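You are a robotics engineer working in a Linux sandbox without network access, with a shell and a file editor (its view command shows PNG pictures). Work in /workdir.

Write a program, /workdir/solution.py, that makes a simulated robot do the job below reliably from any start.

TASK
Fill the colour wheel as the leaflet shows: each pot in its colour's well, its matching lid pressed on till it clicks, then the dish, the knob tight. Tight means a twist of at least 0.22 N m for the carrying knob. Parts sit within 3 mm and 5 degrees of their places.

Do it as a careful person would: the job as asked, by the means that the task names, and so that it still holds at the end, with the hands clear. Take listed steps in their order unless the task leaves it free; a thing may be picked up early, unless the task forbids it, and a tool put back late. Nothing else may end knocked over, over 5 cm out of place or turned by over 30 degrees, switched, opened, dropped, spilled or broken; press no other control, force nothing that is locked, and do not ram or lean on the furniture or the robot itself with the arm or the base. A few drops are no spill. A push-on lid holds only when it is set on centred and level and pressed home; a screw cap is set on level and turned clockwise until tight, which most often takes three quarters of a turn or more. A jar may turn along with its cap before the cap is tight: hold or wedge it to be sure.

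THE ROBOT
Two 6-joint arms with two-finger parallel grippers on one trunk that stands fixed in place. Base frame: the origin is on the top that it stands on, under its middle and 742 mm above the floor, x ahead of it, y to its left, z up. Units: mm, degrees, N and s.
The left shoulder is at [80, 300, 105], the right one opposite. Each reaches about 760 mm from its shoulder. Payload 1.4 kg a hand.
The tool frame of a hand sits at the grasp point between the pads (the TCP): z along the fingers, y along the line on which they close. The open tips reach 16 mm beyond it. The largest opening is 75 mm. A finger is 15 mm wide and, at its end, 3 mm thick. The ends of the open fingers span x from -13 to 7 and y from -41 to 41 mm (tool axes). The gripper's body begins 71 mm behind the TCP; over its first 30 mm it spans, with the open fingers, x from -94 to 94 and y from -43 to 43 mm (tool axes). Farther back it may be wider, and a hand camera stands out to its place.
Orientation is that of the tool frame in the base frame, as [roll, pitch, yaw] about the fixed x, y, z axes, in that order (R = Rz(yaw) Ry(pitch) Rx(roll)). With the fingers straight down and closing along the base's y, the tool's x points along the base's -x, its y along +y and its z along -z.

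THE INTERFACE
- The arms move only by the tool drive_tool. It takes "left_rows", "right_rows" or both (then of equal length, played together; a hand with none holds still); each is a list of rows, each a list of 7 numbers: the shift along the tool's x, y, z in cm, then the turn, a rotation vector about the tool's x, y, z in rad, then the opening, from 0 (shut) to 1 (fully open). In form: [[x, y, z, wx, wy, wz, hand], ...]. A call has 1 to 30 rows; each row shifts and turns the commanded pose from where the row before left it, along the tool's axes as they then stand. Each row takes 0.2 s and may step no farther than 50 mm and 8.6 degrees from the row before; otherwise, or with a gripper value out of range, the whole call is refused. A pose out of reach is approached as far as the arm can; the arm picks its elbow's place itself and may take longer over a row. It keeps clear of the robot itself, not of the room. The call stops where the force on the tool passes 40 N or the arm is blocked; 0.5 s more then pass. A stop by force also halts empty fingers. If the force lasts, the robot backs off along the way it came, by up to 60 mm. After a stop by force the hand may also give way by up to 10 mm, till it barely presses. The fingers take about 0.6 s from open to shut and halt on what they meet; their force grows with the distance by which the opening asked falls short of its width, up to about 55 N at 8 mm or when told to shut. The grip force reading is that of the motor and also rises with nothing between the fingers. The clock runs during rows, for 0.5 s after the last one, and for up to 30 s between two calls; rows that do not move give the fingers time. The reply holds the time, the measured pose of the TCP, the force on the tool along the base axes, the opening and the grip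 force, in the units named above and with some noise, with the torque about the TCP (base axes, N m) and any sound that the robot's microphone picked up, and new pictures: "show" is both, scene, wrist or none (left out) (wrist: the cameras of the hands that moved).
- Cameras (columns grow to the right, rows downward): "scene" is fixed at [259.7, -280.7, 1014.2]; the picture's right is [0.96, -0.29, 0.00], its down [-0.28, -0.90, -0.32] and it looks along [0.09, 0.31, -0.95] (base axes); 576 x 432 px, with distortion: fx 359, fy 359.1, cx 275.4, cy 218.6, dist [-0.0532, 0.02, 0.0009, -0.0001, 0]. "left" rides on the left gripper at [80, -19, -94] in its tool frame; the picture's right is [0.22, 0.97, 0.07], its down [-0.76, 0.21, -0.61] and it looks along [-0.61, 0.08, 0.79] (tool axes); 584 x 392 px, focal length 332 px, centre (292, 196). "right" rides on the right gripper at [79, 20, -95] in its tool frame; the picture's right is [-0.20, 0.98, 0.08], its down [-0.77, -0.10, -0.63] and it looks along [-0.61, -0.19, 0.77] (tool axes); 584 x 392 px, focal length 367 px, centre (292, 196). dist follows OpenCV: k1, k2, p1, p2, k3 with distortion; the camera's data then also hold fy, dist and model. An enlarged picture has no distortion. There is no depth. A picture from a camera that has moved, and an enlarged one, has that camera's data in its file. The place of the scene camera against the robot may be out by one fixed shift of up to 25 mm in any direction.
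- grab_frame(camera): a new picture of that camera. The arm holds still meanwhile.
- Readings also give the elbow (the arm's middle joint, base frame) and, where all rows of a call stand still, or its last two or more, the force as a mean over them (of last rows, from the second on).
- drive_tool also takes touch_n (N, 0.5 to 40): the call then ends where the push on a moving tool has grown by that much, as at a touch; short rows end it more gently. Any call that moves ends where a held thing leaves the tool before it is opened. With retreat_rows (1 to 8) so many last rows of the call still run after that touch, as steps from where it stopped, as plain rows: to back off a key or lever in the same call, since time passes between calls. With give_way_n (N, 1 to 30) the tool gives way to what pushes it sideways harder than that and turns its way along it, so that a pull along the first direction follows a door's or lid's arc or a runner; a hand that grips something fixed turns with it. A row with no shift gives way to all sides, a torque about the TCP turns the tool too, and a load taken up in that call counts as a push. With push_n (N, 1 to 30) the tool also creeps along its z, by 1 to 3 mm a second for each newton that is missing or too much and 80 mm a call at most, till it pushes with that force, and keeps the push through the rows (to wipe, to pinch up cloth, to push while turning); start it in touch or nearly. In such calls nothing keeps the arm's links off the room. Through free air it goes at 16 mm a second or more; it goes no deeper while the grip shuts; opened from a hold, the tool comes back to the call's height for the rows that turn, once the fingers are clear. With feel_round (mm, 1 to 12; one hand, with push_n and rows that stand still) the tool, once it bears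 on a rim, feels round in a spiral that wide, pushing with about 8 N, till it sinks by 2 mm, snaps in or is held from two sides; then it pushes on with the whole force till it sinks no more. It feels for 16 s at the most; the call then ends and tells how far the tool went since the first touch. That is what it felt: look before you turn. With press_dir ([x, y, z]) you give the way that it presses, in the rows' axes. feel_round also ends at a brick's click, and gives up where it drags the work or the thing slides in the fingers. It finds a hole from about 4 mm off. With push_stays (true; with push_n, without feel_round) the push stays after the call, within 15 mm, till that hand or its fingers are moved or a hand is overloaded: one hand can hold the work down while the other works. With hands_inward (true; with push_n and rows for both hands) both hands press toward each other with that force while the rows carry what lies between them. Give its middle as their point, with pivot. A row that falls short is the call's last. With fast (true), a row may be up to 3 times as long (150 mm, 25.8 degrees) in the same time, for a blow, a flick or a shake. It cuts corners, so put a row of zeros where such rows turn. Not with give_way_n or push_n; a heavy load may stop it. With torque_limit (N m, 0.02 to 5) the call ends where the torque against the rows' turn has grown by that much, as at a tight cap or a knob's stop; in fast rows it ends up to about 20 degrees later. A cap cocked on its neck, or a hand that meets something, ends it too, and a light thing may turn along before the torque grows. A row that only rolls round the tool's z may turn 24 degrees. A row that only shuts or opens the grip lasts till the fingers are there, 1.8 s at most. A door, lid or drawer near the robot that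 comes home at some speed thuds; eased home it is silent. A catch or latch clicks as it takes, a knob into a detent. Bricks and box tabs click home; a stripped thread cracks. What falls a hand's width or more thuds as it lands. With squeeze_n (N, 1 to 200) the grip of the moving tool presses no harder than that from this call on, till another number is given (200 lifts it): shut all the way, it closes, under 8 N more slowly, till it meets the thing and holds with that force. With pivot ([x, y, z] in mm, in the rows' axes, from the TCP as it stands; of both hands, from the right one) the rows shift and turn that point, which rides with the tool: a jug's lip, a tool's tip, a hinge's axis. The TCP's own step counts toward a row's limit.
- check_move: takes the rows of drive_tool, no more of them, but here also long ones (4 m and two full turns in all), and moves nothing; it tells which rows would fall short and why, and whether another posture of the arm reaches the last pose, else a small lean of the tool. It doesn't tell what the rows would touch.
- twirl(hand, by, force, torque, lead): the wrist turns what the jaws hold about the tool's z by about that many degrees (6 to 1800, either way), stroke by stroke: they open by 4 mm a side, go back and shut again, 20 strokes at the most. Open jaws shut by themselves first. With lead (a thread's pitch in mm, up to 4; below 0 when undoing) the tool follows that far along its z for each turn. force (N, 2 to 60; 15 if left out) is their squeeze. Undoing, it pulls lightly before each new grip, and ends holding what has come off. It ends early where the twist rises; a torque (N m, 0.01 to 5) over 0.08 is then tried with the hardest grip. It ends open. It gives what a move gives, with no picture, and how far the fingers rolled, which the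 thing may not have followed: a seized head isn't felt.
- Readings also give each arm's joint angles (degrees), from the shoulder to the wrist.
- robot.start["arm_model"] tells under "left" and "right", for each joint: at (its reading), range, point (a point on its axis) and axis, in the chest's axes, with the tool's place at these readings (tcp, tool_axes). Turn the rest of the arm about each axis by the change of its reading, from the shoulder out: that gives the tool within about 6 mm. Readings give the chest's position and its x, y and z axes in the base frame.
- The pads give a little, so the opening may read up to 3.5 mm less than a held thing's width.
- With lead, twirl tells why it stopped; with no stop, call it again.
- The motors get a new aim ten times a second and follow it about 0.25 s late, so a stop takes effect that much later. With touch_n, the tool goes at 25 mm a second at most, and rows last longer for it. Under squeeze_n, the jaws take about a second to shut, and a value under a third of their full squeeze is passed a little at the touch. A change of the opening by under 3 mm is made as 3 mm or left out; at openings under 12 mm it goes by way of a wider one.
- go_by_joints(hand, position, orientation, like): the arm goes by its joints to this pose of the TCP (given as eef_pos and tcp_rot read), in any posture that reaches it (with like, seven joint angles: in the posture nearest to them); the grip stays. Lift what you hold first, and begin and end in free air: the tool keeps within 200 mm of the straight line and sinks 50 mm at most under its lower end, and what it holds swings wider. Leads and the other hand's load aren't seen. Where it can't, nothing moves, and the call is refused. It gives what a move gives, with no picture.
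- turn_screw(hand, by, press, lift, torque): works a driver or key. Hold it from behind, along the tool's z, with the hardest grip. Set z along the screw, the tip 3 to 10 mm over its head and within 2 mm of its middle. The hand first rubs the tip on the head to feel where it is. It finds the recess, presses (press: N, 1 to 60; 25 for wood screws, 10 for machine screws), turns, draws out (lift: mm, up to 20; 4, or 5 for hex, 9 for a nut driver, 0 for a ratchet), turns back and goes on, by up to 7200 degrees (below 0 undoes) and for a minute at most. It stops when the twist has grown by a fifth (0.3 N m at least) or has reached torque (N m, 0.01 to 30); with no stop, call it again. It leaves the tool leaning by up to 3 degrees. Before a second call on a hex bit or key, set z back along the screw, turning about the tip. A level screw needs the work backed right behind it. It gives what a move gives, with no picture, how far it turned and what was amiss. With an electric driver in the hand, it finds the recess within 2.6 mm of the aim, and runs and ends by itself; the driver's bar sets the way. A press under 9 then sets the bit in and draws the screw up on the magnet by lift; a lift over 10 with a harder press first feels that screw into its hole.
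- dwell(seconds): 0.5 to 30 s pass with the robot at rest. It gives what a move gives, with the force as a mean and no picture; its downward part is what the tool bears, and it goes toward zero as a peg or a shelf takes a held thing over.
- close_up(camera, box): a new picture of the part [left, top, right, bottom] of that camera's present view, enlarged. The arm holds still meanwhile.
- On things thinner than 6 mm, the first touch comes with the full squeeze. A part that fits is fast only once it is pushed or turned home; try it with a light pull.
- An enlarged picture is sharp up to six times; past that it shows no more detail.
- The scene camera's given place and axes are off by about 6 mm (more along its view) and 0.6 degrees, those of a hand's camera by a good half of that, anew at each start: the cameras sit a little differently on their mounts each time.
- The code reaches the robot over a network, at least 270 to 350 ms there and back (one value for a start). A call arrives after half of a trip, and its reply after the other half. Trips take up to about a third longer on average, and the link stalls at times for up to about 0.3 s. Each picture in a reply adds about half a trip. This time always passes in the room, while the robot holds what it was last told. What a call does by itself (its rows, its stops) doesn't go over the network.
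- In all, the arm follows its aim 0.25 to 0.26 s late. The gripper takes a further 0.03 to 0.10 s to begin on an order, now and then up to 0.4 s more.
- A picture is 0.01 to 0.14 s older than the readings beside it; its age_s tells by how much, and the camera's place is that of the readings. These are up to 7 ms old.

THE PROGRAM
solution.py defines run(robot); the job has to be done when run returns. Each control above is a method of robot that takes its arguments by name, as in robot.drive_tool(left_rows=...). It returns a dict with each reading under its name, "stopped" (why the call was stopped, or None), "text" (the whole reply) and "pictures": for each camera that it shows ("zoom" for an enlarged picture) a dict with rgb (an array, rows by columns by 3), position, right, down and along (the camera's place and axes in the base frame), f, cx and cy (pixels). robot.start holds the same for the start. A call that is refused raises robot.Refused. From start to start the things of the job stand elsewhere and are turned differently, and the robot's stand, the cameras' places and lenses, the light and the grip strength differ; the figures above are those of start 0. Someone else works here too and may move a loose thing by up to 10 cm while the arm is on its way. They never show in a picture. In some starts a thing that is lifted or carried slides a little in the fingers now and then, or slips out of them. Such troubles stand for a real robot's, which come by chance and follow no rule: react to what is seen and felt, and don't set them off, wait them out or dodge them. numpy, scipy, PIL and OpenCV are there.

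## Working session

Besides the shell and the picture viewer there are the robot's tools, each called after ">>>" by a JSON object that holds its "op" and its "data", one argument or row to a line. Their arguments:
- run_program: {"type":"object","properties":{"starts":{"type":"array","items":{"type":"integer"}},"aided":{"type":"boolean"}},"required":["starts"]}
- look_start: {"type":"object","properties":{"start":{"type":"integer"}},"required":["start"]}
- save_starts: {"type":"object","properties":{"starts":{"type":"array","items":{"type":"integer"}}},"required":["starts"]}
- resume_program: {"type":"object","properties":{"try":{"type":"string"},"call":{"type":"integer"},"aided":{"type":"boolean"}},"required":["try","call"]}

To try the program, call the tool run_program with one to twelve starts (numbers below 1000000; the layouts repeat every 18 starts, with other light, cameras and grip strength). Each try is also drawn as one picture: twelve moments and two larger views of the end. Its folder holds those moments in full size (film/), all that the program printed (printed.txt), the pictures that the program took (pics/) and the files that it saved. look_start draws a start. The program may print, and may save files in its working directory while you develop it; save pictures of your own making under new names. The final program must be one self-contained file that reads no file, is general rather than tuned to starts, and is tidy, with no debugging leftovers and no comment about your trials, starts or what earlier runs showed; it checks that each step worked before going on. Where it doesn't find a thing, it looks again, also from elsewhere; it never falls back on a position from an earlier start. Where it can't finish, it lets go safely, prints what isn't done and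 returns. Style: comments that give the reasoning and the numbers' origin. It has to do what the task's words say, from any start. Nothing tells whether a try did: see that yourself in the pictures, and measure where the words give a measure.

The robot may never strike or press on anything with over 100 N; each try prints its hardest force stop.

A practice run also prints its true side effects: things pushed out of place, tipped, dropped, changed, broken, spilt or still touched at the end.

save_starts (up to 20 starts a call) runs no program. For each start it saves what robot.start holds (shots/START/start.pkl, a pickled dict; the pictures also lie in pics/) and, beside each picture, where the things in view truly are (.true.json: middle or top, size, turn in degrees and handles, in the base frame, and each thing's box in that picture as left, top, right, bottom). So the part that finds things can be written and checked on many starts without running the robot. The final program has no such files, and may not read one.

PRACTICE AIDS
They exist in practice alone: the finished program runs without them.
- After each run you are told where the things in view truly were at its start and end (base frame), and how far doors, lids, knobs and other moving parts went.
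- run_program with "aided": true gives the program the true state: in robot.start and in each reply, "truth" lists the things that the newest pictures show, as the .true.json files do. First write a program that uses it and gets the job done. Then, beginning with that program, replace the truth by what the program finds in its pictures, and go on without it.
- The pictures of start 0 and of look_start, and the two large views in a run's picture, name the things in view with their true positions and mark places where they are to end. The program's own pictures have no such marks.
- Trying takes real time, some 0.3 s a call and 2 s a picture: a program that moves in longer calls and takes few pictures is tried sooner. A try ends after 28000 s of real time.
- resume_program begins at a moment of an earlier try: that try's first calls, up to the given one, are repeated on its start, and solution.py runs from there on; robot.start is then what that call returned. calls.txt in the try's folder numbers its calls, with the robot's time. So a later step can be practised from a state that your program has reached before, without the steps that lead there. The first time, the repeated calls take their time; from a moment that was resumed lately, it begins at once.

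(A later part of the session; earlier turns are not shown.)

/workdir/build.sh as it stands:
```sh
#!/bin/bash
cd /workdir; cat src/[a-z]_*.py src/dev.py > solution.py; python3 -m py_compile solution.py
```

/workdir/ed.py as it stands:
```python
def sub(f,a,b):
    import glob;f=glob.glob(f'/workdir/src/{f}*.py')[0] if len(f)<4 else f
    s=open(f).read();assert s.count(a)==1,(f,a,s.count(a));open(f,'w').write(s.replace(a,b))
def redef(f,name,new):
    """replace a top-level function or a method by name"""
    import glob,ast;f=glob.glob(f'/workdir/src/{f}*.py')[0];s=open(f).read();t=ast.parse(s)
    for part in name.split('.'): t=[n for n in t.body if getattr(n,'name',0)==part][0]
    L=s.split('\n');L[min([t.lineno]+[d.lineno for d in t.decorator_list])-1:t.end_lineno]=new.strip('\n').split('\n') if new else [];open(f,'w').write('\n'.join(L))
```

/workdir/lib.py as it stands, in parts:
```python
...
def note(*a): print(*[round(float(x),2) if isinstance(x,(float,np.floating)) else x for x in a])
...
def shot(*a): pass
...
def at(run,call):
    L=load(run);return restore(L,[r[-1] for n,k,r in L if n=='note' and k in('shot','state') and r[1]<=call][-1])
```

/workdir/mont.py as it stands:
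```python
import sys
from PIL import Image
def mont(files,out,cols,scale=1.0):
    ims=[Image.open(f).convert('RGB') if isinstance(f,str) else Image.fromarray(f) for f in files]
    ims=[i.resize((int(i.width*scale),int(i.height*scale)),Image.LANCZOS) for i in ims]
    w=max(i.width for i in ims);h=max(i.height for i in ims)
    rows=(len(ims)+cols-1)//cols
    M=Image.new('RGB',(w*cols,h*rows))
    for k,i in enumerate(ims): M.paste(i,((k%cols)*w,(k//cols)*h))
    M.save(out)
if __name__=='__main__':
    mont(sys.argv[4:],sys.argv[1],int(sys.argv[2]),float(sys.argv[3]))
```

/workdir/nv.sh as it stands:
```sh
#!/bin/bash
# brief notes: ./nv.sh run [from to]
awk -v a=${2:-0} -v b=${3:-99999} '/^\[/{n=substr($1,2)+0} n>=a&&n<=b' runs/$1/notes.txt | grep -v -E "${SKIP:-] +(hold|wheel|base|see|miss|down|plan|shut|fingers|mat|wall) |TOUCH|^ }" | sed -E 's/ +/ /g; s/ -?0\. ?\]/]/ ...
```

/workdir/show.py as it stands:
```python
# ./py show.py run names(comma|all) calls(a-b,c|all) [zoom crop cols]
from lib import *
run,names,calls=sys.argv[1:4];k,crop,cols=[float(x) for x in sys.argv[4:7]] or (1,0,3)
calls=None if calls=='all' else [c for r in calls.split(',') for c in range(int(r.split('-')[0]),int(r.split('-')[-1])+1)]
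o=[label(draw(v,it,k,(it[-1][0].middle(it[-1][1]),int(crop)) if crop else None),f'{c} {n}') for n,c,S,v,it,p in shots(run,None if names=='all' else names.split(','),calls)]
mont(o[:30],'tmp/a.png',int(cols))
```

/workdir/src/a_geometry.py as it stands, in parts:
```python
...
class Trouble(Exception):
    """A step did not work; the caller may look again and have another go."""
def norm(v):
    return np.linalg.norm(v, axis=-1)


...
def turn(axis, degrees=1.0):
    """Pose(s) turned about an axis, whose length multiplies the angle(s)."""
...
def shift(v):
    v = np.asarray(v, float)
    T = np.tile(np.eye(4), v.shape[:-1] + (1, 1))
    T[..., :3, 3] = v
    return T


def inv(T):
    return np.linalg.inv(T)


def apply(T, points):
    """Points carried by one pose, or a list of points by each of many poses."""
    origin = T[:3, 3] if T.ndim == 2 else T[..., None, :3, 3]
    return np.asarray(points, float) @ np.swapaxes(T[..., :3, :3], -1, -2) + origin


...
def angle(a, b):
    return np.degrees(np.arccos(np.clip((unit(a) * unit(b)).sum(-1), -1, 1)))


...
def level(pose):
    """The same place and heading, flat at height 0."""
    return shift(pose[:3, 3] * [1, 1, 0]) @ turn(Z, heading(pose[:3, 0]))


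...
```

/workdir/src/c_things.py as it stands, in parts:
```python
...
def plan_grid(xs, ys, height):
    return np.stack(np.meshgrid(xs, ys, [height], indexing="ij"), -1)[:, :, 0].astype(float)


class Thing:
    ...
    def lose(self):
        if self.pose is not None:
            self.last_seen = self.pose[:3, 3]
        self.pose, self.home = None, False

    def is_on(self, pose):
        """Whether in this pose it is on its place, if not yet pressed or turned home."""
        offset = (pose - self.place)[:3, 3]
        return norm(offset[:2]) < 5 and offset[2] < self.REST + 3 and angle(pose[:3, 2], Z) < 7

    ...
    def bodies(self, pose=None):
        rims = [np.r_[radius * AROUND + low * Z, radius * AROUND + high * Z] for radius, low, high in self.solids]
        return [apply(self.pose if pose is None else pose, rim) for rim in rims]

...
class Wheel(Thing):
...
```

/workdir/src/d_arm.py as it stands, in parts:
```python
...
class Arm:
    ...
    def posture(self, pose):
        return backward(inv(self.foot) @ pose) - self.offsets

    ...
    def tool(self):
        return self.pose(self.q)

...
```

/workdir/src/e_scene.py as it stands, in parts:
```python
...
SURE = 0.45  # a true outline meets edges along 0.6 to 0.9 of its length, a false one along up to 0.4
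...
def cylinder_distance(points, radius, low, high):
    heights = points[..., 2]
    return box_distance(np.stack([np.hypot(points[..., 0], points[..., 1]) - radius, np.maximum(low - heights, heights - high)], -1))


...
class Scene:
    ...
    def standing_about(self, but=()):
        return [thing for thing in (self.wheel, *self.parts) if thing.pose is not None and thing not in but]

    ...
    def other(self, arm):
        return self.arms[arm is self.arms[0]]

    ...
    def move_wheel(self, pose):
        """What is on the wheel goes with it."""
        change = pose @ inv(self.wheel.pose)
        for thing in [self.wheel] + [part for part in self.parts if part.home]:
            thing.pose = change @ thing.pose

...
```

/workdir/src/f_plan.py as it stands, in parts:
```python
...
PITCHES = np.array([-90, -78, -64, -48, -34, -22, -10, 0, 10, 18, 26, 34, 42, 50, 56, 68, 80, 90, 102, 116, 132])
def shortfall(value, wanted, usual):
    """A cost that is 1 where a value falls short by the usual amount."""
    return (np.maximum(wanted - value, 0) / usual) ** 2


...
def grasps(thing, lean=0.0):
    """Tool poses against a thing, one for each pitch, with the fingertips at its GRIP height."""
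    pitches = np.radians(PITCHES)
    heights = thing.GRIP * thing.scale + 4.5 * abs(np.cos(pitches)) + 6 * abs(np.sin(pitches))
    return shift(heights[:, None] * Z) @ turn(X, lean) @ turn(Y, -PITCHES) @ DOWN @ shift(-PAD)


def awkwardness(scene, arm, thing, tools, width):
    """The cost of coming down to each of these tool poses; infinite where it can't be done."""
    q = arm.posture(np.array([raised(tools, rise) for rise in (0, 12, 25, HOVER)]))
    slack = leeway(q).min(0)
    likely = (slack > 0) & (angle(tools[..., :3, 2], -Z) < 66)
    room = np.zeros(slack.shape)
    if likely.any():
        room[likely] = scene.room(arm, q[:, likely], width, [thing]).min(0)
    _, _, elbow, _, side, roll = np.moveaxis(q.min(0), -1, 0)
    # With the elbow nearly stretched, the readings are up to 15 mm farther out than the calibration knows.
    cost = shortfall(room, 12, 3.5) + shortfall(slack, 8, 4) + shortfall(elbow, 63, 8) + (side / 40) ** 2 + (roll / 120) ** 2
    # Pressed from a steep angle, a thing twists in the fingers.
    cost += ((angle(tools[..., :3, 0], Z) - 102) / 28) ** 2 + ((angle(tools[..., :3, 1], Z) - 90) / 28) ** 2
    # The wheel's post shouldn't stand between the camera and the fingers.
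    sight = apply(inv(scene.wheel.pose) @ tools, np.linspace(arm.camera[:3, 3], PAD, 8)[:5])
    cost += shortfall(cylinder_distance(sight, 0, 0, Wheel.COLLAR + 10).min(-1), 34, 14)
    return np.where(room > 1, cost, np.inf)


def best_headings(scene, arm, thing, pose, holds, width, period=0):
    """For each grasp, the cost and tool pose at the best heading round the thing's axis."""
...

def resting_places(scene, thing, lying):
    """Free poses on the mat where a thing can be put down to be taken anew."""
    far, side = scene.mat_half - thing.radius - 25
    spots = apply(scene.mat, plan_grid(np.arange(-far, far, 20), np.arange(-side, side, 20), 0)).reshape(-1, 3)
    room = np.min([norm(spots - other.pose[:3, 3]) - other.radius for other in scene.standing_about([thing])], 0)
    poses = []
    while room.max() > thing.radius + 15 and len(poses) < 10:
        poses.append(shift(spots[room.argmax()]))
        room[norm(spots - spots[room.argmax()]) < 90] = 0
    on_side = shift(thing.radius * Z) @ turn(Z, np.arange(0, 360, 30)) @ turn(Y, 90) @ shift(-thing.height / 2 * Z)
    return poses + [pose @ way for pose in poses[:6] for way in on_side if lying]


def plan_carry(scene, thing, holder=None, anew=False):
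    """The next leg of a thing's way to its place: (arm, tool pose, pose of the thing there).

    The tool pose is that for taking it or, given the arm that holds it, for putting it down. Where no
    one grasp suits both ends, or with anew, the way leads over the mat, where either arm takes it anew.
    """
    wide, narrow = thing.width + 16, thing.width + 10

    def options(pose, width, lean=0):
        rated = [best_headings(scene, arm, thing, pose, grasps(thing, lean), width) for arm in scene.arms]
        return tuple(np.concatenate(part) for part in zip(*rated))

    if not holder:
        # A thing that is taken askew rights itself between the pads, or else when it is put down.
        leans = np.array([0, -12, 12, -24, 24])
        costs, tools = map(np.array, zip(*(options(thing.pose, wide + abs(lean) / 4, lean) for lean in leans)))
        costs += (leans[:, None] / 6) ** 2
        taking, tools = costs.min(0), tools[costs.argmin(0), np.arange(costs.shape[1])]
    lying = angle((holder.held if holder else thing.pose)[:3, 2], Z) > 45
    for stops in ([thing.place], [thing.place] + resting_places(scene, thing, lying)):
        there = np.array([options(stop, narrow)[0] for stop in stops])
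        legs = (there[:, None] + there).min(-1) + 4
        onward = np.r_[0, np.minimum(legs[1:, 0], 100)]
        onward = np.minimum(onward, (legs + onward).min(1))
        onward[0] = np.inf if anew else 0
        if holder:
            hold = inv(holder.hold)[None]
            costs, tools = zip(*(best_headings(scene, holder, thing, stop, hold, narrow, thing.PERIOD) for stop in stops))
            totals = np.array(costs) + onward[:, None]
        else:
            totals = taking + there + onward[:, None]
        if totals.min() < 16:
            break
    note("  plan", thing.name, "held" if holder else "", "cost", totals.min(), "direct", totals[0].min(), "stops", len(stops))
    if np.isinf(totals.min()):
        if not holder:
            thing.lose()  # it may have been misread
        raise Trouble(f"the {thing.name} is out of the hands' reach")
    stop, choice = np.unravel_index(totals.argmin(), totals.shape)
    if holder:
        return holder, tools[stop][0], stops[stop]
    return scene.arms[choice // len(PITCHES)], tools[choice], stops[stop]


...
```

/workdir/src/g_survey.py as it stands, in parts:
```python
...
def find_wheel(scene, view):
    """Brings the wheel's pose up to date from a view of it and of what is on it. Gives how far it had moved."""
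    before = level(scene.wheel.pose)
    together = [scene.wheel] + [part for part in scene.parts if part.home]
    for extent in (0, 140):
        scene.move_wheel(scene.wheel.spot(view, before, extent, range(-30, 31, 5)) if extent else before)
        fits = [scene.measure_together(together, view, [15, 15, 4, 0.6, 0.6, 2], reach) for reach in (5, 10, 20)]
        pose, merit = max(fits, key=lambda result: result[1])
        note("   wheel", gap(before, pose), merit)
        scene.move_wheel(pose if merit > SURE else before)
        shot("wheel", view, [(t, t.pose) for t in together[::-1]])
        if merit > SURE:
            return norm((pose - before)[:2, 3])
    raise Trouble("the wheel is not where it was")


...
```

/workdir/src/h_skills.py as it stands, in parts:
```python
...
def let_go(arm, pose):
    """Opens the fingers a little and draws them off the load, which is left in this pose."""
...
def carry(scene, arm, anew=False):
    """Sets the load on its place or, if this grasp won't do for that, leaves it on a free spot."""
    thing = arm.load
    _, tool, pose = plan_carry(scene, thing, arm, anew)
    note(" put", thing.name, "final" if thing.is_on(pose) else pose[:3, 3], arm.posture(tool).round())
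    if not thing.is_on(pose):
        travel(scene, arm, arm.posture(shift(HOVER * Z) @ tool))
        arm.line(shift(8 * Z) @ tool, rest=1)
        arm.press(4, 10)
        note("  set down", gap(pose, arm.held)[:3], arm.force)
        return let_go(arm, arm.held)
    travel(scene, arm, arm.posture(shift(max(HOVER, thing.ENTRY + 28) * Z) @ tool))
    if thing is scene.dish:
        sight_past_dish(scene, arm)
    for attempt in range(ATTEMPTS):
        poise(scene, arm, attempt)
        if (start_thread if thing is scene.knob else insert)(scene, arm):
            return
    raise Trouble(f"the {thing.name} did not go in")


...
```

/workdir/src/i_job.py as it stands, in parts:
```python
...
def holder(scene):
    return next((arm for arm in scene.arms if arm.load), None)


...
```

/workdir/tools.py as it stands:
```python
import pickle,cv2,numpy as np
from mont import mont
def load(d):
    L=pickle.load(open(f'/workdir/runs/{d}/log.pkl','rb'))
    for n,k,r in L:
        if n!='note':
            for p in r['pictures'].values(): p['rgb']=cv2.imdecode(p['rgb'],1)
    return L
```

```bash
cd /workdir && SKIP="] +(hold|base|down|shut|fingers|mat|wall|bear|eased|levelled) |TOUCH|^ " ./nv.sh 036_start113 | head -50; echo ======; SKIP="] +(hold|wheel|base|see|down|plan|shut|fingers|mat|wall|bear|eased|levelled|poised) |TOUCH|^ " ./nv.sh 036_start101 | cut -c1-110
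```

```text
[64 205s] calibrated 0.74 scale 145.72 26 17
[64 205s] plan red pot cost 7.9 direct 7.9 stops 1
[66 242s] see red pot 0.75 [ 2.5 -2.7 -0.5] at [-123.8 361.3 -1.1] tilt 1.48
[66 242s] see yellow pot 0.86 [ 0.2 -1.8 0.6] at [-99.6 293.8 0.1] tilt 0.58
[66 242s] plan red pot cost 7.07 direct 7.07 stops 1
[66 242s] take red pot left [ 21. -11. 137. 23. -16. -22.] pitch 32.56 lean 0.0 tilt 1.48
[71 251s] plan red pot held cost 7.17 direct 7.17 stops 1
[71 251s] put red pot final [-31. 43. 65. 38. -4.]
[73 259s] wheel [-1.7 -0.1 -0.9 0.1 -0.8] 0.82
[74 261s] wheel [ 0.6 -0.1 1. 0.2 -0.8 0.3] 0.87
[75 263s] wheel [-0.5 -0.3 1.2 0.1 -0.8 -0.1] 0.86
[75 263s] poised 0 [-0.2 0.7 5.9 -0.1 0.7] 0.0
[76 266s] wheel [-0.7 0.2 -0.7 0.3 -0.6 -0.2] 0.86
[76 266s] peck [ 0.9 -0.4 -0.3 -0.1 0.2] seen 0.2 [ 2.7 -1.3 2.3]
[80 272s] wheel [ 0.3 -0. 0.2 0.4 -0.5 0.4] 0.77
[80 272s] check red pot [ 1.6 -0.2 -1.3 1. 0.3] 0.68 0.5
[80 272s] plan orange pot cost 13.22 direct 13.22 stops 1
[84 289s] see orange pot 0.75 [ 1.2 -2.5 -0.4] at [-201. -78.7 7.1] tilt 90.17
[84 289s] see teal lid 0.67 [ 2.2 -3.9 0.2] at [-153. -135.5 -2. ] tilt 0.88
[84 289s] plan orange pot cost 12.35 direct 12.35 stops 1
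[84 289s] take orange pot right [ 81. 0. 143. 25. -32. 97.] pitch -33.59 lean 0.0 tilt 90.17
[90 299s] plan orange pot held cost 8.1 direct 8.1 stops 1
[90 299s] put orange pot final [ 30. 21. 114. -10. -1. -1.]
[93 310s] wheel [ 1.7 0.5 2.2 0.6 -0.2 -0.4] 0.7
[94 312s] wheel [-0. 0.1 2. 0.5 -0.3] 0.73
[95 314s] wheel [-0.5 1. 2.4 0.5 -0.3 0.1] 0.71
[96 316s] wheel [-0.1 -0.2 2.5 0.4 -0.3] 0.72
[96 316s] poised 0 [1.1 0.3 6. 0.4 1.1] 0.0
[97 319s] wheel [ 0.3 -0.3 2.7 0.6 -0.3 -0.1] 0.65
[97 319s] peck [ 1.5 0.8 10.6 0.1 1.3] seen 10.74 [-4.3 -2.8 3.5]
[98 321s] wheel [ 0.6 -0.3 3.5 0.5 -0.4 -0.1] 0.69
[99 323s] wheel [-0.1 -0.1 2.6 0.5 -0.3] 0.71
[99 323s] poised 1 [-0.1 0.4 7.6 0.1 1.9] 0.0
[100 326s] wheel [ 8. 12.6 4.3 1.4 1. -3.1] 0.32
[100 326s] wheel [ 23.7 129.2 11.5 2.1 -1. -0.6] 0.14
[100 326s] TROUBLE the wheel is not where it was
[101 329s] plan orange pot held cost 9.0 direct 9.0 stops 1
[101 329s] put orange pot final [ 30. 21. 114. -11. -1. -1.]
[103 332s] wheel [-1.5 1.1 2.2 0.4 -0.2 0.2] 0.72
[104 334s] wheel [ 1.4 -0.8 2.2 0.5 -0.3 -0.1] 0.7
[105 336s] wheel [ 1. -1.2 2.5 0.5 -0.3 -0.1] 0.71
[106 338s] wheel [ 0.2 -0.2 2.5 0.5 -0.3] 0.73
[107 339s] wheel [-0.2 -0. 2.4 0.5 -0.3] 0.7
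[107 339s] poised 0 [1. 0.6 4.8 0.1 1. ] 0.0
[108 342s] wheel [ 0. -0.2 2.6 0.5 -0.3] 0.62
[108 342s] peck [ 2.1 0.8 11.1 0.2 0.5] seen 11.15 [-4.3 -2.1 4.1]
[109 345s] wheel [ 0.1 0.5 3.4 0.6 -0.4 0.1] 0.69
[110 347s] wheel [-0.6 0.2 3.1 0.5 -0.3 0.1] 0.72
[111 348s] wheel [-1.2 1.5 2.2 0.4 -0.3 0.1] 0.7
[112 350s] wheel [-0.2 0.2 2.4 0.5 -0.3 0.1] 0.7
======
[67 236s] calibrated 0.82 scale 144.54 26 17
[70 276s] take red pot left [-14. 52. 61. 20. 19. 39.] pitch 48.26 lean 12.0 tilt 0.28
[76 288s] put red pot [-130.8 -99.8] [-58. 28. 105. -5. -5. 13.]
[79 301s] set down [ 1.9 -5.2 0.3] [-0.9 2.4 3.9]
[86 321s] take red pot right [ 26. -13. 141. 18. -1.] pitch 34.47 lean 0.0 tilt 0.47
[92 332s] put red pot final [19. 35. 79. 33. 9. 16.]
[98 348s] peck [ 0.3 0.1 -0.7 0.4 0.7] seen -0.53 [-1. -0.2 3.9]
[103 357s] check red pot [-0.6 -0.5 0.3 -0.2 0.2] 0.81 0.29
[105 362s] TROUBLE the orange pot is not where it was
[114 388s] search orange pot 3 (np.float64(0.6944444444444444), array([-73.2, 179.9, 1.4]), np.float64(0.26799
[117 404s] take orange pot right [46. 40. 74. 31. 1. 3.] pitch 34.9 lean 0.0 tilt 0.9
[124 416s] put orange pot final [17. 23. 99. 22. -0. 1.]
[129 429s] peck [ 1.7 -0.4 -0.7 0.5 1.1] seen 0.08 [-2.5 -0.3 4.2]
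[133 437s] check orange pot [ 0.7 0.3 -0.2 0.2 -0.5] 0.85 0.3
[136 450s] take yellow pot left [-23. 31. 97. 11. 27. 32.] pitch 50.05 lean 0.0 tilt 0.15
[142 461s] put yellow pot final [-51. 45. 72. 14. 3. 9.]
[149 478s] peck [ 0.6 -0.5 -0.6 0.1 1.2] seen -0.47 [-0.8 0.8 3. ]
[153 485s] check yellow pot [ 0.1 -0.1 -0.2 0.3 0.5] 0.78 0.18
[157 502s] take green pot right [60. 43. 69. 42. -0.] pitch 26.77 lean 0.0 tilt 0.78
[166 518s] put green pot final [ 25. 10. 111. 32. 0. 3.]
[171 532s] peck [ 0.3 -0.5 -0.3 -0. 1.1] seen -0.14 [-1. -0.2 1.7]
[175 539s] check green pot [ 0.6 0.4 -0.5 0. -0.4] 0.82 0.16
[178 552s] take teal pot left [-11. 38. 78. 30. 1. 10.] pitch 34.15 lean 0.0 tilt 0.17
[184 562s] put teal pot final [-48. 30. 87. 29. 0. 9.]
[190 578s] peck [ 0.5 0.1 -0.9 0.1 0.9] seen -0.66 [-0.3 0.3 4.5]
[194 584s] check teal pot [-0.2 0. -0.3 0.1 0.4] 0.63 0.38
[196 590s] take blue pot left [-22. 12. 113. 30. -4. 3.] pitch 24.95 lean 0.0 tilt 1.09
[201 600s] put blue pot final [-41. 35. 77. 42. -0. 11.]
[206 613s] peck [ 1.5 -0.2 -1.1 0.2 1.2] seen -0.07 [-0.7 0.7 3.4]
[210 619s] check blue pot [ 0.3 -0.1 -1. 0.4 1.4] 0.63 0.51
[213 632s] take purple pot right [ 4. 10. 116. 29. 0. 3.] pitch 26.09 lean 0.0 tilt 0.25
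[219 643s] put purple pot final [33. 39. 69. 45. 1. 4.]
[226 661s] peck [-0. -0.2 -0.7 0.5 0.4] seen -0.74 [0.5 0.6 3.4]
[231 669s] check purple pot [-0.4 -0.2 0.2 0.4 -0.] 0.65 0.22
[234 682s] take pink pot left [-12. -2. 135. 5. 5. 12.] pitch 41.9 lean 0.0 tilt 0.23
[240 693s] put pink pot final [-34. 46. 66. 27. -8. -2.]
[245 707s] peck [-0.6 -1.2 -0.3 0.4 1. ] seen -0.54 [-0.9 1.6 4. ]
[249 713s] check pink pot [-0.4 0.1 -0.4 0.5 1.] 0.64 0.56
[251 720s] check red pot [ 0.9 1.2 -2. 3.4 0.5] 0.69 2.17
[251 720s] check orange pot [ 2.2 1.8 -2. 4.5 0.2] 0.7 3.33
[251 720s] check yellow pot [ 0.5 1. -2. 4.9 1.2] 0.62 2.14
[251 720s] check green pot [ 0.5 0.6 -2.8 5. 0.5] 0.59 2.36
[251 720s] check teal pot [ 1.6 1.6 -3.1 4.9 -1.8] 0.59 3.41
[251 720s] check blue pot [ 1. 0.5 -4.4 3.9 0.8] 0.69 2.62
[251 720s] check purple pot [ 0.2 0.4 -4.6 3.8 2.3] 0.61 2.61
[251 720s] check pink pot [-1. 0.1 0.6 0.1 0.4] 0.71 0.67
[254 732s] check orange pot [ 0.5 0.8 -0.4 0.8 0.4] 0.67 0.77
[254 732s] check yellow pot [ 0.3 0.8 -1.2 1.9 0.7] 0.67 0.96
[254 732s] check green pot [ 0.7 1.8 -1.6 2.7 0.3] 0.6 1.73
[254 732s] check teal pot [ 0.1 1.3 -0.4 1.2 -0.5] 0.62 1.22
[257 746s] take red lid right [ 18. -26. 152. 20. -1.] pitch 34.27 lean 0.0 tilt 0.4
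[262 755s] put red lid final [20. 34. 77. 36. 3. 6.]
[269 772s] peck [ 3.7 -0.5 5.2 1.2 3.3] seen 6.57 [-2.6 -1. 4.1]
[273 782s] peck [ 3.3 -0.4 0.9 0.3 0.1] seen 1.82 [-1.7 -0.5 4.3]
[275 786s] > heard: snap
[280 795s] check red lid [ 0.8 0.4 0.1 -0.8 0.2] 0.63 0.5
[283 808s] take orange lid right [-46. -22. 146. 49. -7. -98.] pitch 5.28 lean 0.0 tilt 21.97
[290 820s] put orange lid final [17. 31. 80. 44. 0. 2.]
[297 841s] peck [ 1.2 -0.1 1.3 -0.1 0.6] seen 1.91 [-0.5 0.1 5.2]
[298 843s] > heard: snap
[303 852s] check orange lid [-0. -0. 0.1 -0.4 0.2] 0.56 0.06
[305 858s] take yellow lid right [-21. 15. 110. 45. -2. -3.] pitch 9.84 lean 0.0 tilt 0.46
[310 867s] put yellow lid final [18. 32. 76. 62. -1. -1.]
[316 882s] peck [-0.7 -0.7 6.5 -0.6 1. ] seen 5.84 [1.5 0.8 3.7]
[321 894s] peck [-0.8 -0.9 7. -0.8 1.8] seen 6.17 [ 0.5 -0.2 4.9]
[325 903s] peck [-3. -0.9 7.1 -0.8 2.1] seen 4.05 [-0.9 0.1 3.4]
[330 914s] peck [ 0.7 -0.5 1.2 -0.8 1.6] seen 1.84 [-0.1 0. 3.1]
[331 916s] > heard: snap
[336 926s] check yellow lid [-1.1 -0.6 1.6 1.8 -1.1] 0.41 0.25
[338 932s] take green lid right [ -9. 2. 126. 43. -1. -3.] pitch 9.99 lean 0.0 tilt 0.03
[347 947s] put green lid final [26. 25. 87. 59. -1. 2.]
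[352 960s] peck [0.5 0.2 1. 0.1 1.5] seen 1.47 [-0.2 -0.2 1.5]
[353 962s] > heard: snap
[358 972s] check green lid [-0.8 -0.2 1.1 0.9 -0.1] 0.4 0.24
[360 979s] take teal lid right [ -9. -37. 155. 37. -1. -25.] pitch 22.62 lean 0.0 tilt 16.59
[366 990s] put teal lid final [34. 30. 78. 63. -2. 4.]
[368 997s] TROUBLE a pose is out of reach
[370 1001s] put teal lid final [42. 30. 80. 69. -5. 76.]
[377 1018s] peck [-0.8 1.3 5.2 -2.5 2.9] seen 4.07 [0.8 1.2 4.2]
[382 1030s] peck [ 0.1 0.4 0.2 1.6 -0.8] seen 0.43 [-0.7 -0.3 1.4]
[384 1034s] > heard: snap
[389 1044s] check teal lid [ 0.7 -0.8 1.2 0.9 -1.6] 0.54 0.34
[392 1054s] take blue lid right [ 16. 6. 122. 35. -10. -24.] pitch 19.67 lean 0.0 tilt 1.76
[398 1065s] put blue lid final [36. 36. 69. 59. -1. -8.]
[405 1082s] peck [-0.7 -1.5 7.1 0.9 1.4] seen 6.56 [2. 1.6 4.9]
[409 1092s] peck [ 1.6 -0.2 6.9 0.8 2.2] seen 8.11 [-1. -1. 3.4]
[415 1105s] peck [ 2.9 -0.1 6. 0.7 1. ] seen 8.1 [-0.7 -0.2 4.2]
[418 1113s] peck [-0.5 -1.8 7. 0.3 2.1] seen 6.6 [-0.3 -0.3 3.3]
[424 1126s] peck [ 2.1 0.7 6.5 -0.3] seen 8.01 [-0.7 -0.5 3.9]
[428 1135s] peck [-0.2 -0.5 6.8 -0.6 1. ] seen 6.62 [-0.8 -0.2 3.8]
[433 1147s] peck [ 0.7 1.2 6.8 -0.9 1.9] seen 7.38 [-1.4 -1.4 3.2]
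[439 1161s] peck [ 2.7 -0.5 0.3 -0.4 1. ] seen 2.27 [0.2 0.2 2.1]
[440 1163s] > heard: snap
[445 1172s] check blue lid [-0.1 0.1 0.8 0.7 1.4] 0.4 0.5
[454 1211s] take purple lid right [ 48. 12. 116. 42. 15. 91.] pitch 15.42 lean 0.0 tilt 21.25
[460 1222s] put purple lid final [32. 33. 79. 36. 3. 5.]
[467 1241s] peck [ 2.5 -0.4 0.5 -0.2 -0.7] seen 1.43 [-0.3 -0.4 3.9]
[469 1245s] > heard: snap
[475 1256s] check purple lid [ 0.8 0.7 -0. -2.1 1.] 0.51 0.61
[480 1276s] take pink lid right [ 47. -16. 149. 17. -17. -25.] pitch 34.43 lean 0.0 tilt 0.56
[489 1291s] put pink lid final [ 28. 42. 62. 46. -6. -10.]
[492 1301s] TROUBLE the wheel is not where it was
[495 1307s] put pink lid final [29. 41. 65. 43. -7. -9.]
[499 1315s] TROUBLE the wheel is not where it was
[502 1322s] put pink lid [-129.5 -258.5] [ -4. -28. 152. 24. -1. 2.]
[506 1335s] set down [2.6 0.2 2.2] [-1.6 0.7 4. ]
[511 1344s] take pink lid right [ -7. -29. 153. 23. 3. 7.] pitch 33.45 lean 0.0 tilt 0.61
[519 1357s] put pink lid final [28. 38. 70. 39. -6. -9.]
[522 1367s] TROUBLE the wheel is not where it was
[525 1373s] put pink lid final [28. 38. 70. 40. -6. -8.]
[528 1379s] TROUBLE the wheel is not where it was
[531 1385s] put pink lid [-129.5 -158.5] [ 17. -20. 148. 19. -0. 1.]
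[535 1399s] set down [3.8 5.1 4. ] [-2. -0.9 3.9]
[540 1407s] take pink lid right [ 18. -18. 148. 17. -1.] pitch 33.89 lean 0.0 tilt 0.11
[546 1418s] put pink lid final [28. 40. 68. 41. -6. -9.]
[549 1427s] TROUBLE the wheel is not where it was
[552 1434s] put pink lid final [28. 40. 67. 41. -6. -9.]
[555 1439s] TROUBLE the wheel is not where it was
[558 1446s] put pink lid [-129.5 -158.5] [ 17. -18. 147. 19. -1.]
[562 1459s] set down [2.7 3.6 3.7] [-2.1 -0.7 4.2]
[567 1468s] take pink lid right [ 18. -19. 148. 17. -1.] pitch 34.01 lean 0.0 tilt 0.07
[573 1478s] put pink lid final [28. 39. 68. 40. -6. -9.]
[579 1495s] peck [ 1.2 0.3 0.7 -0.8 -0.3] seen 1.17 [-1.4 -1. 4.7]
[581 1499s] > heard: snap
[586 1507s] check pink lid [-0.1 0.1 -0.1 0.1 -0.7] 0.54 0.16
[588 1514s] check red lid [ 0.1 0.1 0.2 0.8 -0.7] 0.5 0.22
[588 1514s] check orange lid [-0.2 -0.3 -0.1 -0. 0.4] 0.46 0.42
[588 1514s] check yellow lid [-0.2 -0.3 0.3 -0.7 -0.7] 0.49 0.36
[588 1514s] check green lid [-0.8 0.3 0.2 -2.2 0.3] 0.37 0.7
[588 1514s] check teal lid [ 0.2 -0. 0.2 -0.1 0.1] 0.65 0.26
[588 1514s] check blue lid [-0.6 0. 1.1 0.4 -0.9] 0.42 0.38
[588 1514s] check purple lid [-0.1 -0.6 -0. 1. -0.4] 0.34 0.55
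[588 1514s] check pink lid [-0. 0.2 0. -0.4 0.5] 0.49 0.22
[590 1518s] check purple lid [ 0.1 -0.3 0.1 0.5 0.8] 0.4 0.34
[592 1524s] take dish right [-18. 29. 91. 35. 1. 5.] pitch 25.81 lean 0.0 tilt 0.33
[598 1534s] put dish final [25. 28. 77. 52. 9. 20.]
[600 1541s] aside [-115.9 -31.1] 0.25 7.45
[607 1562s] peck [-2.4 -1.3 -1.1 0.8 1.8] seen -2.62 [ 3.1 1.8 -0.1]
[612 1571s] check dish [-0.4 -0.2 0.1 -0.1 -0.1] 0.84 0.26
[614 1577s] check dish [-0.5 -0.2 0. -0.5 0.6] 0.78 0.43
[616 1584s] take knob right [52. 31. 86. 37. 1. 3.] pitch 26.15 lean 0.0 tilt 0.47
[622 1595s] put knob final [26. 25. 77. 52. 0. 2.]
[627 1609s] set on [-3.3 0.8 8.2 -0.5 1.5] [-5.5 -2.4 4.4]
[628 1611s] pulled 2.18 [-2.6 -0.2 10.3 -0.7 1.9] [-5.1 -3.2 -4.7]
[630 1616s] stroke -38.03 [-2.6 -2.1 -5.5] 0.09 32.8 wheel 0.33
[636 1636s] stroke -118.96 [-3.4 -1.9 0.6] 0.08 32.8 wheel 0.49
[642 1653s] stroke -128.43 [-1.7 0.2 -0.3] 0.13 33.1 wheel 0.34
[647 1670s] stroke -133.58 [-3.2 -1.3 -0.6] 0.1 33.8 wheel 0.16
[652 1688s] stroke -133.4 [-2.6 -0.3 -0.2] 0.15 32.6 wheel -0.14
[657 1704s] stroke -132.94 [-2.9 -1.5 0.5] 0.07 33.6 wheel 0.19
[662 1721s] stroke -133.08 [-1.2 -1. -0.3] 0.14 33.0 wheel -0.03
[667 1738s] stroke -123.38 [-2.1 -1.4 0.4] 0.08 32.8 wheel 0.55
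[672 1754s] stroke -128.19 [-2.3 -1.9 -0.8] 0.09 33.3 wheel 0.26
[677 1771s] stroke -134.0 [-1.8 -1.6 1.4] 0.09 33.6 wheel 0.13
[682 1788s] stroke -132.98 [-2.5 -0.9 0.8] 0.13 33.0 wheel 0.08
[687 1804s] stroke -133.2 [-2.4 0.1 -0.1] 0.11 33.8 wheel 0.11
[692 1822s] stroke -133.83 [-2.2 -1.3 -0.9] 0.08 33.0 wheel -0.01
[697 1838s] stroke -134.05 [-0.3 0.5 -0.3] 0.13 33.6 wheel 0.21
[702 1855s] stroke -132.99 [-1.4 0.2] 0.12 32.8 wheel 0.09
[707 1871s] stroke -133.4 [-2.2 -0.8 -0.5] 0.09 33.6 wheel 0.0
[712 1888s] stroke -134.34 [-1.5 -0.5 1.4] 0.06 33.1 wheel 0.11
[717 1906s] stroke -133.33 [-1.1 0.1 -1. ] 0.09 33.0 wheel 0.13
[722 1922s] stroke -133.63 [-1.4 -0.5 -0.7] 0.09 33.8 wheel 0.06
[727 1937s] > the torque grew by the amount asked
[727 1937s] stroke -91.23 [2.9 2.9 4.2] -0.3 32.6 wheel -0.05
[728 1938s] twist -0.08 32.6
[729 1940s] twist 0.12 32.6
[730 1941s] twist 0.32 32.6
[735 1949s] check knob [-2.8 0.1 1.6 -0. 0.7] 0.68 0.59
[737 1953s] check knob [-3.7 0.3 3. -1.4 -0.4] 0.55 0.58
[738 1958s] cpu 148.36
```

```bash
cd /workdir && SKIP="xxxx" ./nv.sh 036_start113 112 115 | head -14; SKIP="xxxx" ./nv.sh 036_start101 489 499; SKIP="xxxx" ./nv.sh 036_start101 360 372 | head -20; ./py show.py 036_start101 wheel 491-492,579 1 0 2; cp tmp/a.png tmp/c.png; ./py show.py 036_start113 wheel 99-100 1 0 2; python3 mont.py tmp/b.png 1 1 tmp/c.png tmp/a.png
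```

```text
[112 350s] hold [ 0.1 0.1 -0.2 -0. -0.] 0 [0.59, 0.47, 0.48, 0.48, 0.49]
[112 350s] wheel [-0.2 0.2 2.4 0.5 -0.3 0.1] 0.7
[112 350s] poised 1 [-0. 0.6 4.2 -0.1 1.6] 0.0
[113 353s] hold [-0. 0. 0.1 -0. 0.1] 0 [0.37, 0.28, 0.28, 0.28, 0.27]
[113 353s] wheel [30.6 22.5 18.7 1.7 -0.5 1.8] 0.22
[113 353s] wheel [ 22.6 128.2 -1.2 0.3 -0.1 -0.3] 0.16
[113 353s] TROUBLE the wheel is not where it was
[114 356s] plan orange pot held cost inf direct inf stops 11
[114 356s] TROUBLE the orange pot is out of the hands' reach
[115 359s] plan orange pot held cost inf direct inf stops 11
[115 359s] TROUBLE the orange pot is out of the hands' reach
[115 359s] plan orange pot held cost inf direct inf stops 11
[115 359s] TROUBLE the orange pot is out of the hands' reach
[115 359s] plan orange pot held cost inf direct inf stops 11
[489 1291s] hold [-4.6 2.4 -0.7 -0.1 -3.4 0.1] 2 [0.12, 0.33, 0.39, 0.39, 0.21]
[489 1291s] plan pink lid held cost 5.76 direct 5.76 stops 1
[489 1291s] put pink lid final [ 28. 42. 62. 46. -6. -10.]
[491 1298s] hold [-0.3 -0.3 1.7 -0.1 1.2] 0 [0.7, 0.63, 0.63, 0.63, 0.63]
[491 1298s] wheel [ 2.4 -2.7 -2.6 0.2 -0.4 0.7] 0.57
[491 1298s] base [-0.5 -0.2 0.3 0.1 0.3] 0.82
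[492 1301s] hold [-0. 0.1 0. -0.2 0.6 0.1] 0 [0.74, 0.61, 0.61, 0.6, 0.61]
[492 1301s] wheel [-1.1 2.3 0.3 0. -0.2 -0.6] 0.45
[492 1301s] wheel [35. 37.9 1.5 0.3 -0.5 1.2] 0.05
[492 1301s] TROUBLE the wheel is not where it was
[495 1307s] plan pink lid held cost 3.84 direct 3.84 stops 1
[495 1307s] put pink lid final [29. 41. 65. 43. -7. -9.]
[497 1310s] hold [ 0.1 -0. -0.1 0. 0.1] 0 [0.75, 0.63, 0.63, 0.63, 0.63]
[497 1310s] wheel [ 0.5 -0.4 -2.4 0. -0.6] 0.59
[497 1310s] base [-0.5 -0.2 0.3 0.2 0.3] 0.83
[498 1313s] hold [ 0. 0. -0. -0.1 0.1 0.1] 0 [0.72, 0.62, 0.64, 0.62, 0.62]
[498 1313s] wheel [-1.1 2.5 0.4 -0.1 -0. -0.6] 0.48
[498 1313s] levelled [-2.4 -4.4 -7.7 -0.6 0.4]
[499 1315s] hold [ 0.1 0. -0.1 -0. 0.] 0 [0.74, 0.64, 0.64, 0.64, 0.64]
[499 1315s] wheel [-1. 0.1 -2.1 1.1 -0.2 0.6] 0.42
[499 1315s] wheel [33.5 36.5 0.9 0.7 0.2 2.3] 0.07
[499 1315s] TROUBLE the wheel is not where it was
[360 979s] see teal lid 0.52 [ 1. -0.1 -0.5] at [-180.6 -258.9 -4.7] tilt 16.59
[360 979s] plan teal lid cost 4.66 direct 4.66 stops 1
[360 979s] take teal lid right [ -9. -37. 155. 37. -1. -25.] pitch 22.62 lean 0.0 tilt 16.59
[362 984s] down [-1.8 -1.2 0.8 -0.4 0.2 0.2]
[364 987s] shut 39.7 41.05
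[366 990s] hold [ 1.2 -1.3 -0.3 -1.1 -8.9] 2 [0.22, 0.21, 0.27, 0.27, 0.15]
[366 990s] plan teal lid held cost 3.41 direct 3.41 stops 1
[366 990s] put teal lid final [34. 30. 78. 63. -2. 4.]
[368 997s] hold [ 1. -1.3 -1.7 -0.3 -12.7] 2 [0.22, 0.52, 0.55, 0.55, 0.53]
[368 997s] wheel [ 0.7 -0.5 -0.7 -0.2 -0.2] 0.62
[368 997s] base [-0.1 0.1 0.1 0.3 -0.1] 0.67
[368 997s] TROUBLE a pose is out of reach
[370 1001s] plan teal lid held cost 3.51 direct 3.51 stops 1
[370 1001s] put teal lid final [42. 30. 80. 69. -5. 76.]
[372 1007s] hold [-0. -0. 0.4 0.1 -0.1] 0 [0.43, 0.39, 0.4, 0.39, 0.34]
[372 1007s] wheel [ 0. -0.6 -1.6 -0.1 0.4] 0.64
[372 1007s] base [-0.3 0.2 -0. 0.4 0.1] 0.58
```

View /workdir/tmp/b.png

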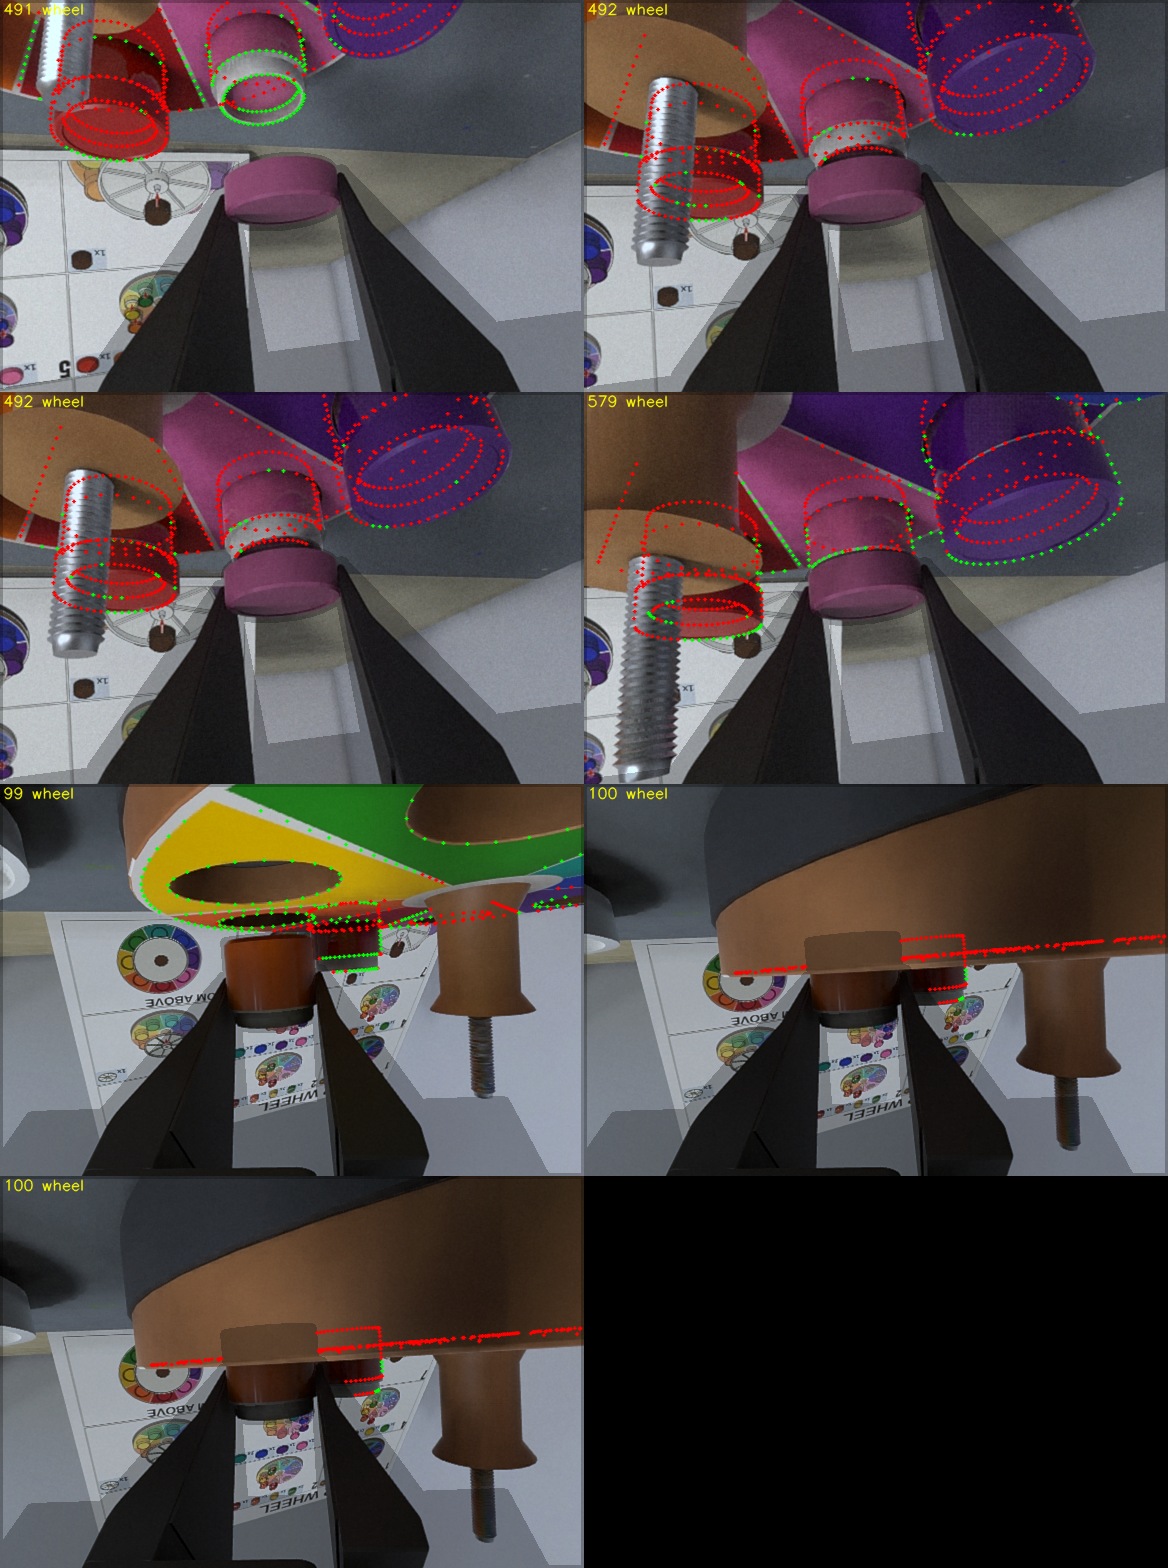

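```bash
cd /workdir && cat > tmp/e4.py <<'E'
from ed import *
redef('f_','resting_places','''
def free_spots(scene, thing):
    """Poses on the mat, well apart and as roomy as can be, where a thing can be stood to be taken anew."""
    far, side = scene.mat_half - thing.radius - 25
    spots = apply(scene.mat, plan_grid(np.arange(-far, far, 20), np.arange(-side, side, 20), 0)).reshape(-1, 3)
    room = np.min([norm(spots - other.pose[:3, 3]) - other.radius for other in scene.standing_about([thing])], 0)
    poses = []
    while room.max() > thing.radius + 15 and len(poses) < 10:
        poses.append(shift(spots[room.argmax()]))
        room[norm(spots - spots[room.argmax()]) < 90] = 0
    return poses


def tipped(thing, spot, tilt):
    """The poses of a thing that touches this spot with that tilt, to all sides."""
    pose = turn(Y, tilt) @ shift(-thing.height / 2 * Z)
    lowest = np.concatenate(thing.bodies(pose))[:, 2].min()
    return spot @ turn(Z, np.arange(0, 360, 45 if tilt else 360)) @ shift(-lowest * Z) @ pose
''')
redef('f_','plan_carry','''
def plan_carry(scene, thing, holder=None, anew=False):
    """The next leg of a thing's way to its place: (arm, tool pose, pose of the thing there).

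    The tool pose is that for taking it or, given the arm that holds it, for putting it down. Where no
    one grasp suits both ends, or with anew, the way leads over the mat, where either arm takes it anew.
    """
    wide, narrow = thing.width + 16, thing.width + 10

    def options(pose, width, lean=0):
        rated = [best_headings(scene, arm, thing, pose, grasps(thing, lean), width) for arm in scene.arms]
        return tuple(np.concatenate(part) for part in zip(*rated))

    if not holder:
        # A thing that is taken askew rights itself between the pads, or else when it is put down.
        leans = np.array([0, -12, 12, -24, 24])
        costs, tools = map(np.array, zip(*(options(thing.pose, wide + abs(lean) / 4, lean) for lean in leans)))
        costs += (leans[:, None] / 6) ** 2
        taking, tools = costs.min(0), tools[costs.argmin(0), np.arange(costs.shape[1])]
    # For each stop and each grasp, the costs of arriving there and of leaving.
    stops, arriving = [thing.place], [options(thing.place, narrow)[0]]
    leaving = list(arriving)
    spots = free_spots(scene, thing)
    # Stops are added until the way is cheap enough. Let go at 20 degrees, a thing drops onto its foot.
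    for tilt, enough in [(None, 10), (0, 20), (20, 35), (90, np.inf)]:
        for k, spot in enumerate(spots * (tilt is not None)):
            for stop in tipped(thing, spot, tilt):
                stops.append(stop)
                arriving.append(options(stop, narrow)[0])
                leaving.append(arriving[1 + k] + 3 if tilt == 20 else arriving[-1])
        legs = (np.array(leaving)[:, None] + arriving).min(-1) + 4
        onward = np.r_[0, np.minimum(legs[1:, 0], 100)]
        onward = np.minimum(onward, (legs + onward).min(1))
        onward[0] = np.inf if anew else 0
        if holder:
            hold = inv(holder.hold)[None]
            costs, tools = zip(*(best_headings(scene, holder, thing, stop, hold, narrow, thing.PERIOD) for stop in stops))
            totals = np.array(costs) + onward[:, None]
        else:
            totals = taking + arriving + onward[:, None]
        if totals.min() < enough:
            break
    note("  plan", thing.name, "held" if holder else "", "cost", totals.min(), "direct", totals[0].min(), "stops", len(stops))
    if np.isinf(totals.min()):
        if not holder:
            thing.lose()  # it may have been misread
        raise Trouble(f"the {thing.name} is out of the hands' reach")
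    stop, choice = np.unravel_index(totals.argmin(), totals.shape)
    if holder:
        return holder, tools[stop][0], stops[stop]
    return scene.arms[choice // len(PITCHES)], tools[choice], stops[stop]
''')
sub('f_','''    cost += shortfall(cylinder_distance(sight, 0, 0, Wheel.COLLAR + 10).min(-1), 34, 14)
''','''    cost += shortfall(cylinder_distance(sight, 0, 0, Wheel.COLLAR + 10).min(-1), 45, 18)
    # Over the wheel, the camera has to look down on its face.
    cost += shortfall(sight[..., 0, 2] - sight[..., -1, 2], 30, 7) * (norm((tools - scene.wheel.pose)[..., :2, 3]) < scene.wheel.radius)
''')
sub('g_','''        scene.move_wheel(pose if merit > SURE else before)
        shot("wheel", view, [(t, t.pose) for t in together[::-1]])
        if merit > SURE:
            return norm((pose - before)[:2, 3])
''','''        moved = norm((pose - before)[:2, 3])
        found = merit > (SURE if moved > 6 else 0.3)  # it takes less to show that it has stayed
        scene.move_wheel(pose if found else before)
        shot("wheel", view, [(t, t.pose) for t in together[::-1]])
        if found:
            return moved
''')
sub('h_','''        return let_go(arm, arm.held)
    travel''','''        return let_go(arm, level(arm.held) if angle(pose[:3, 2], Z) < 45 else arm.held)
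    travel''')
E
./py tmp/e4.py; ./build.sh; cat > tmp/s44.py <<'E'
from lib import *
S=at('036_start113',84);t=S.by['orange pot']
def sim(S,t):
  for _ in range(4):
    t0=time.time();a,tool,stop=plan_carry(S,t);a.load=t;a.hold=inv(tool)@t.pose;t.lose();_,tl,stop=plan_carry(S,t,a);a.load=None;t.pose=stop if angle(stop[:3,2],Z)>45 or t.is_on(stop) else level(stop)
    print(a.side,a.posture(tool).round(),a.posture(tl).round(),'pitch',round(angle(tool[:3,0],Z)-90),round(angle(tl[:3,0],Z)-90),stop[:3,3].round(),'tilt',angle(stop[:3,2],Z).round(),round(time.time()-t0))
    if t.is_on(stop):break
if __name__=='__main__':
  sim(S,t);print(S.knob.pose,S.knob.merit);sim(S,S.knob)
E
./py tmp/s44.py
```

```text
  plan orange pot  cost 20.11 direct 21.57 stops 91
  plan orange pot held cost 15.73 direct 36.71 stops 91
right [ 81.   0. 143.  25. -32.  97.] [ 3. 30. 89. 26. -2. -4.] pitch -34 36 [ 116. -284.    7.] tilt 20.0 17
  plan orange pot  cost 6.99 direct 6.99 stops 1
  plan orange pot held cost 5.74 direct 5.74 stops 1
right [ 3. 37. 75. 43. -1. -5.] [29. 40. 67. 47.  1. -1.] pitch 26 27 [ 54. -56.  16.] tilt 1.0 0
[[   0.04   -0.04    1.   -227.25]
 [   0.      1.      0.04   66.73]
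 [  -1.      0.      0.04    8.35]
 [   0.      0.      0.      1.  ]] 0.6156756756756756
  plan knob  cost 14.55 direct inf stops 91
  plan knob held cost 11.68 direct inf stops 91
left [-32.  23. 105.  63. -22.  29.] [-56.   8. 128.  -5.   3.   8.] pitch -19 48 [-143.  -62.    4.] tilt 20.0 18
  plan knob  cost 2.01 direct 2.01 stops 1
  plan knob held cost 1.01 direct 1.01 stops 1
right [45. 22. 98. 51.  1. -2.] [14. 35. 73. 63.  1. -6.] pitch 10 10 [  24. -203.   23.] tilt 0.0 1
```

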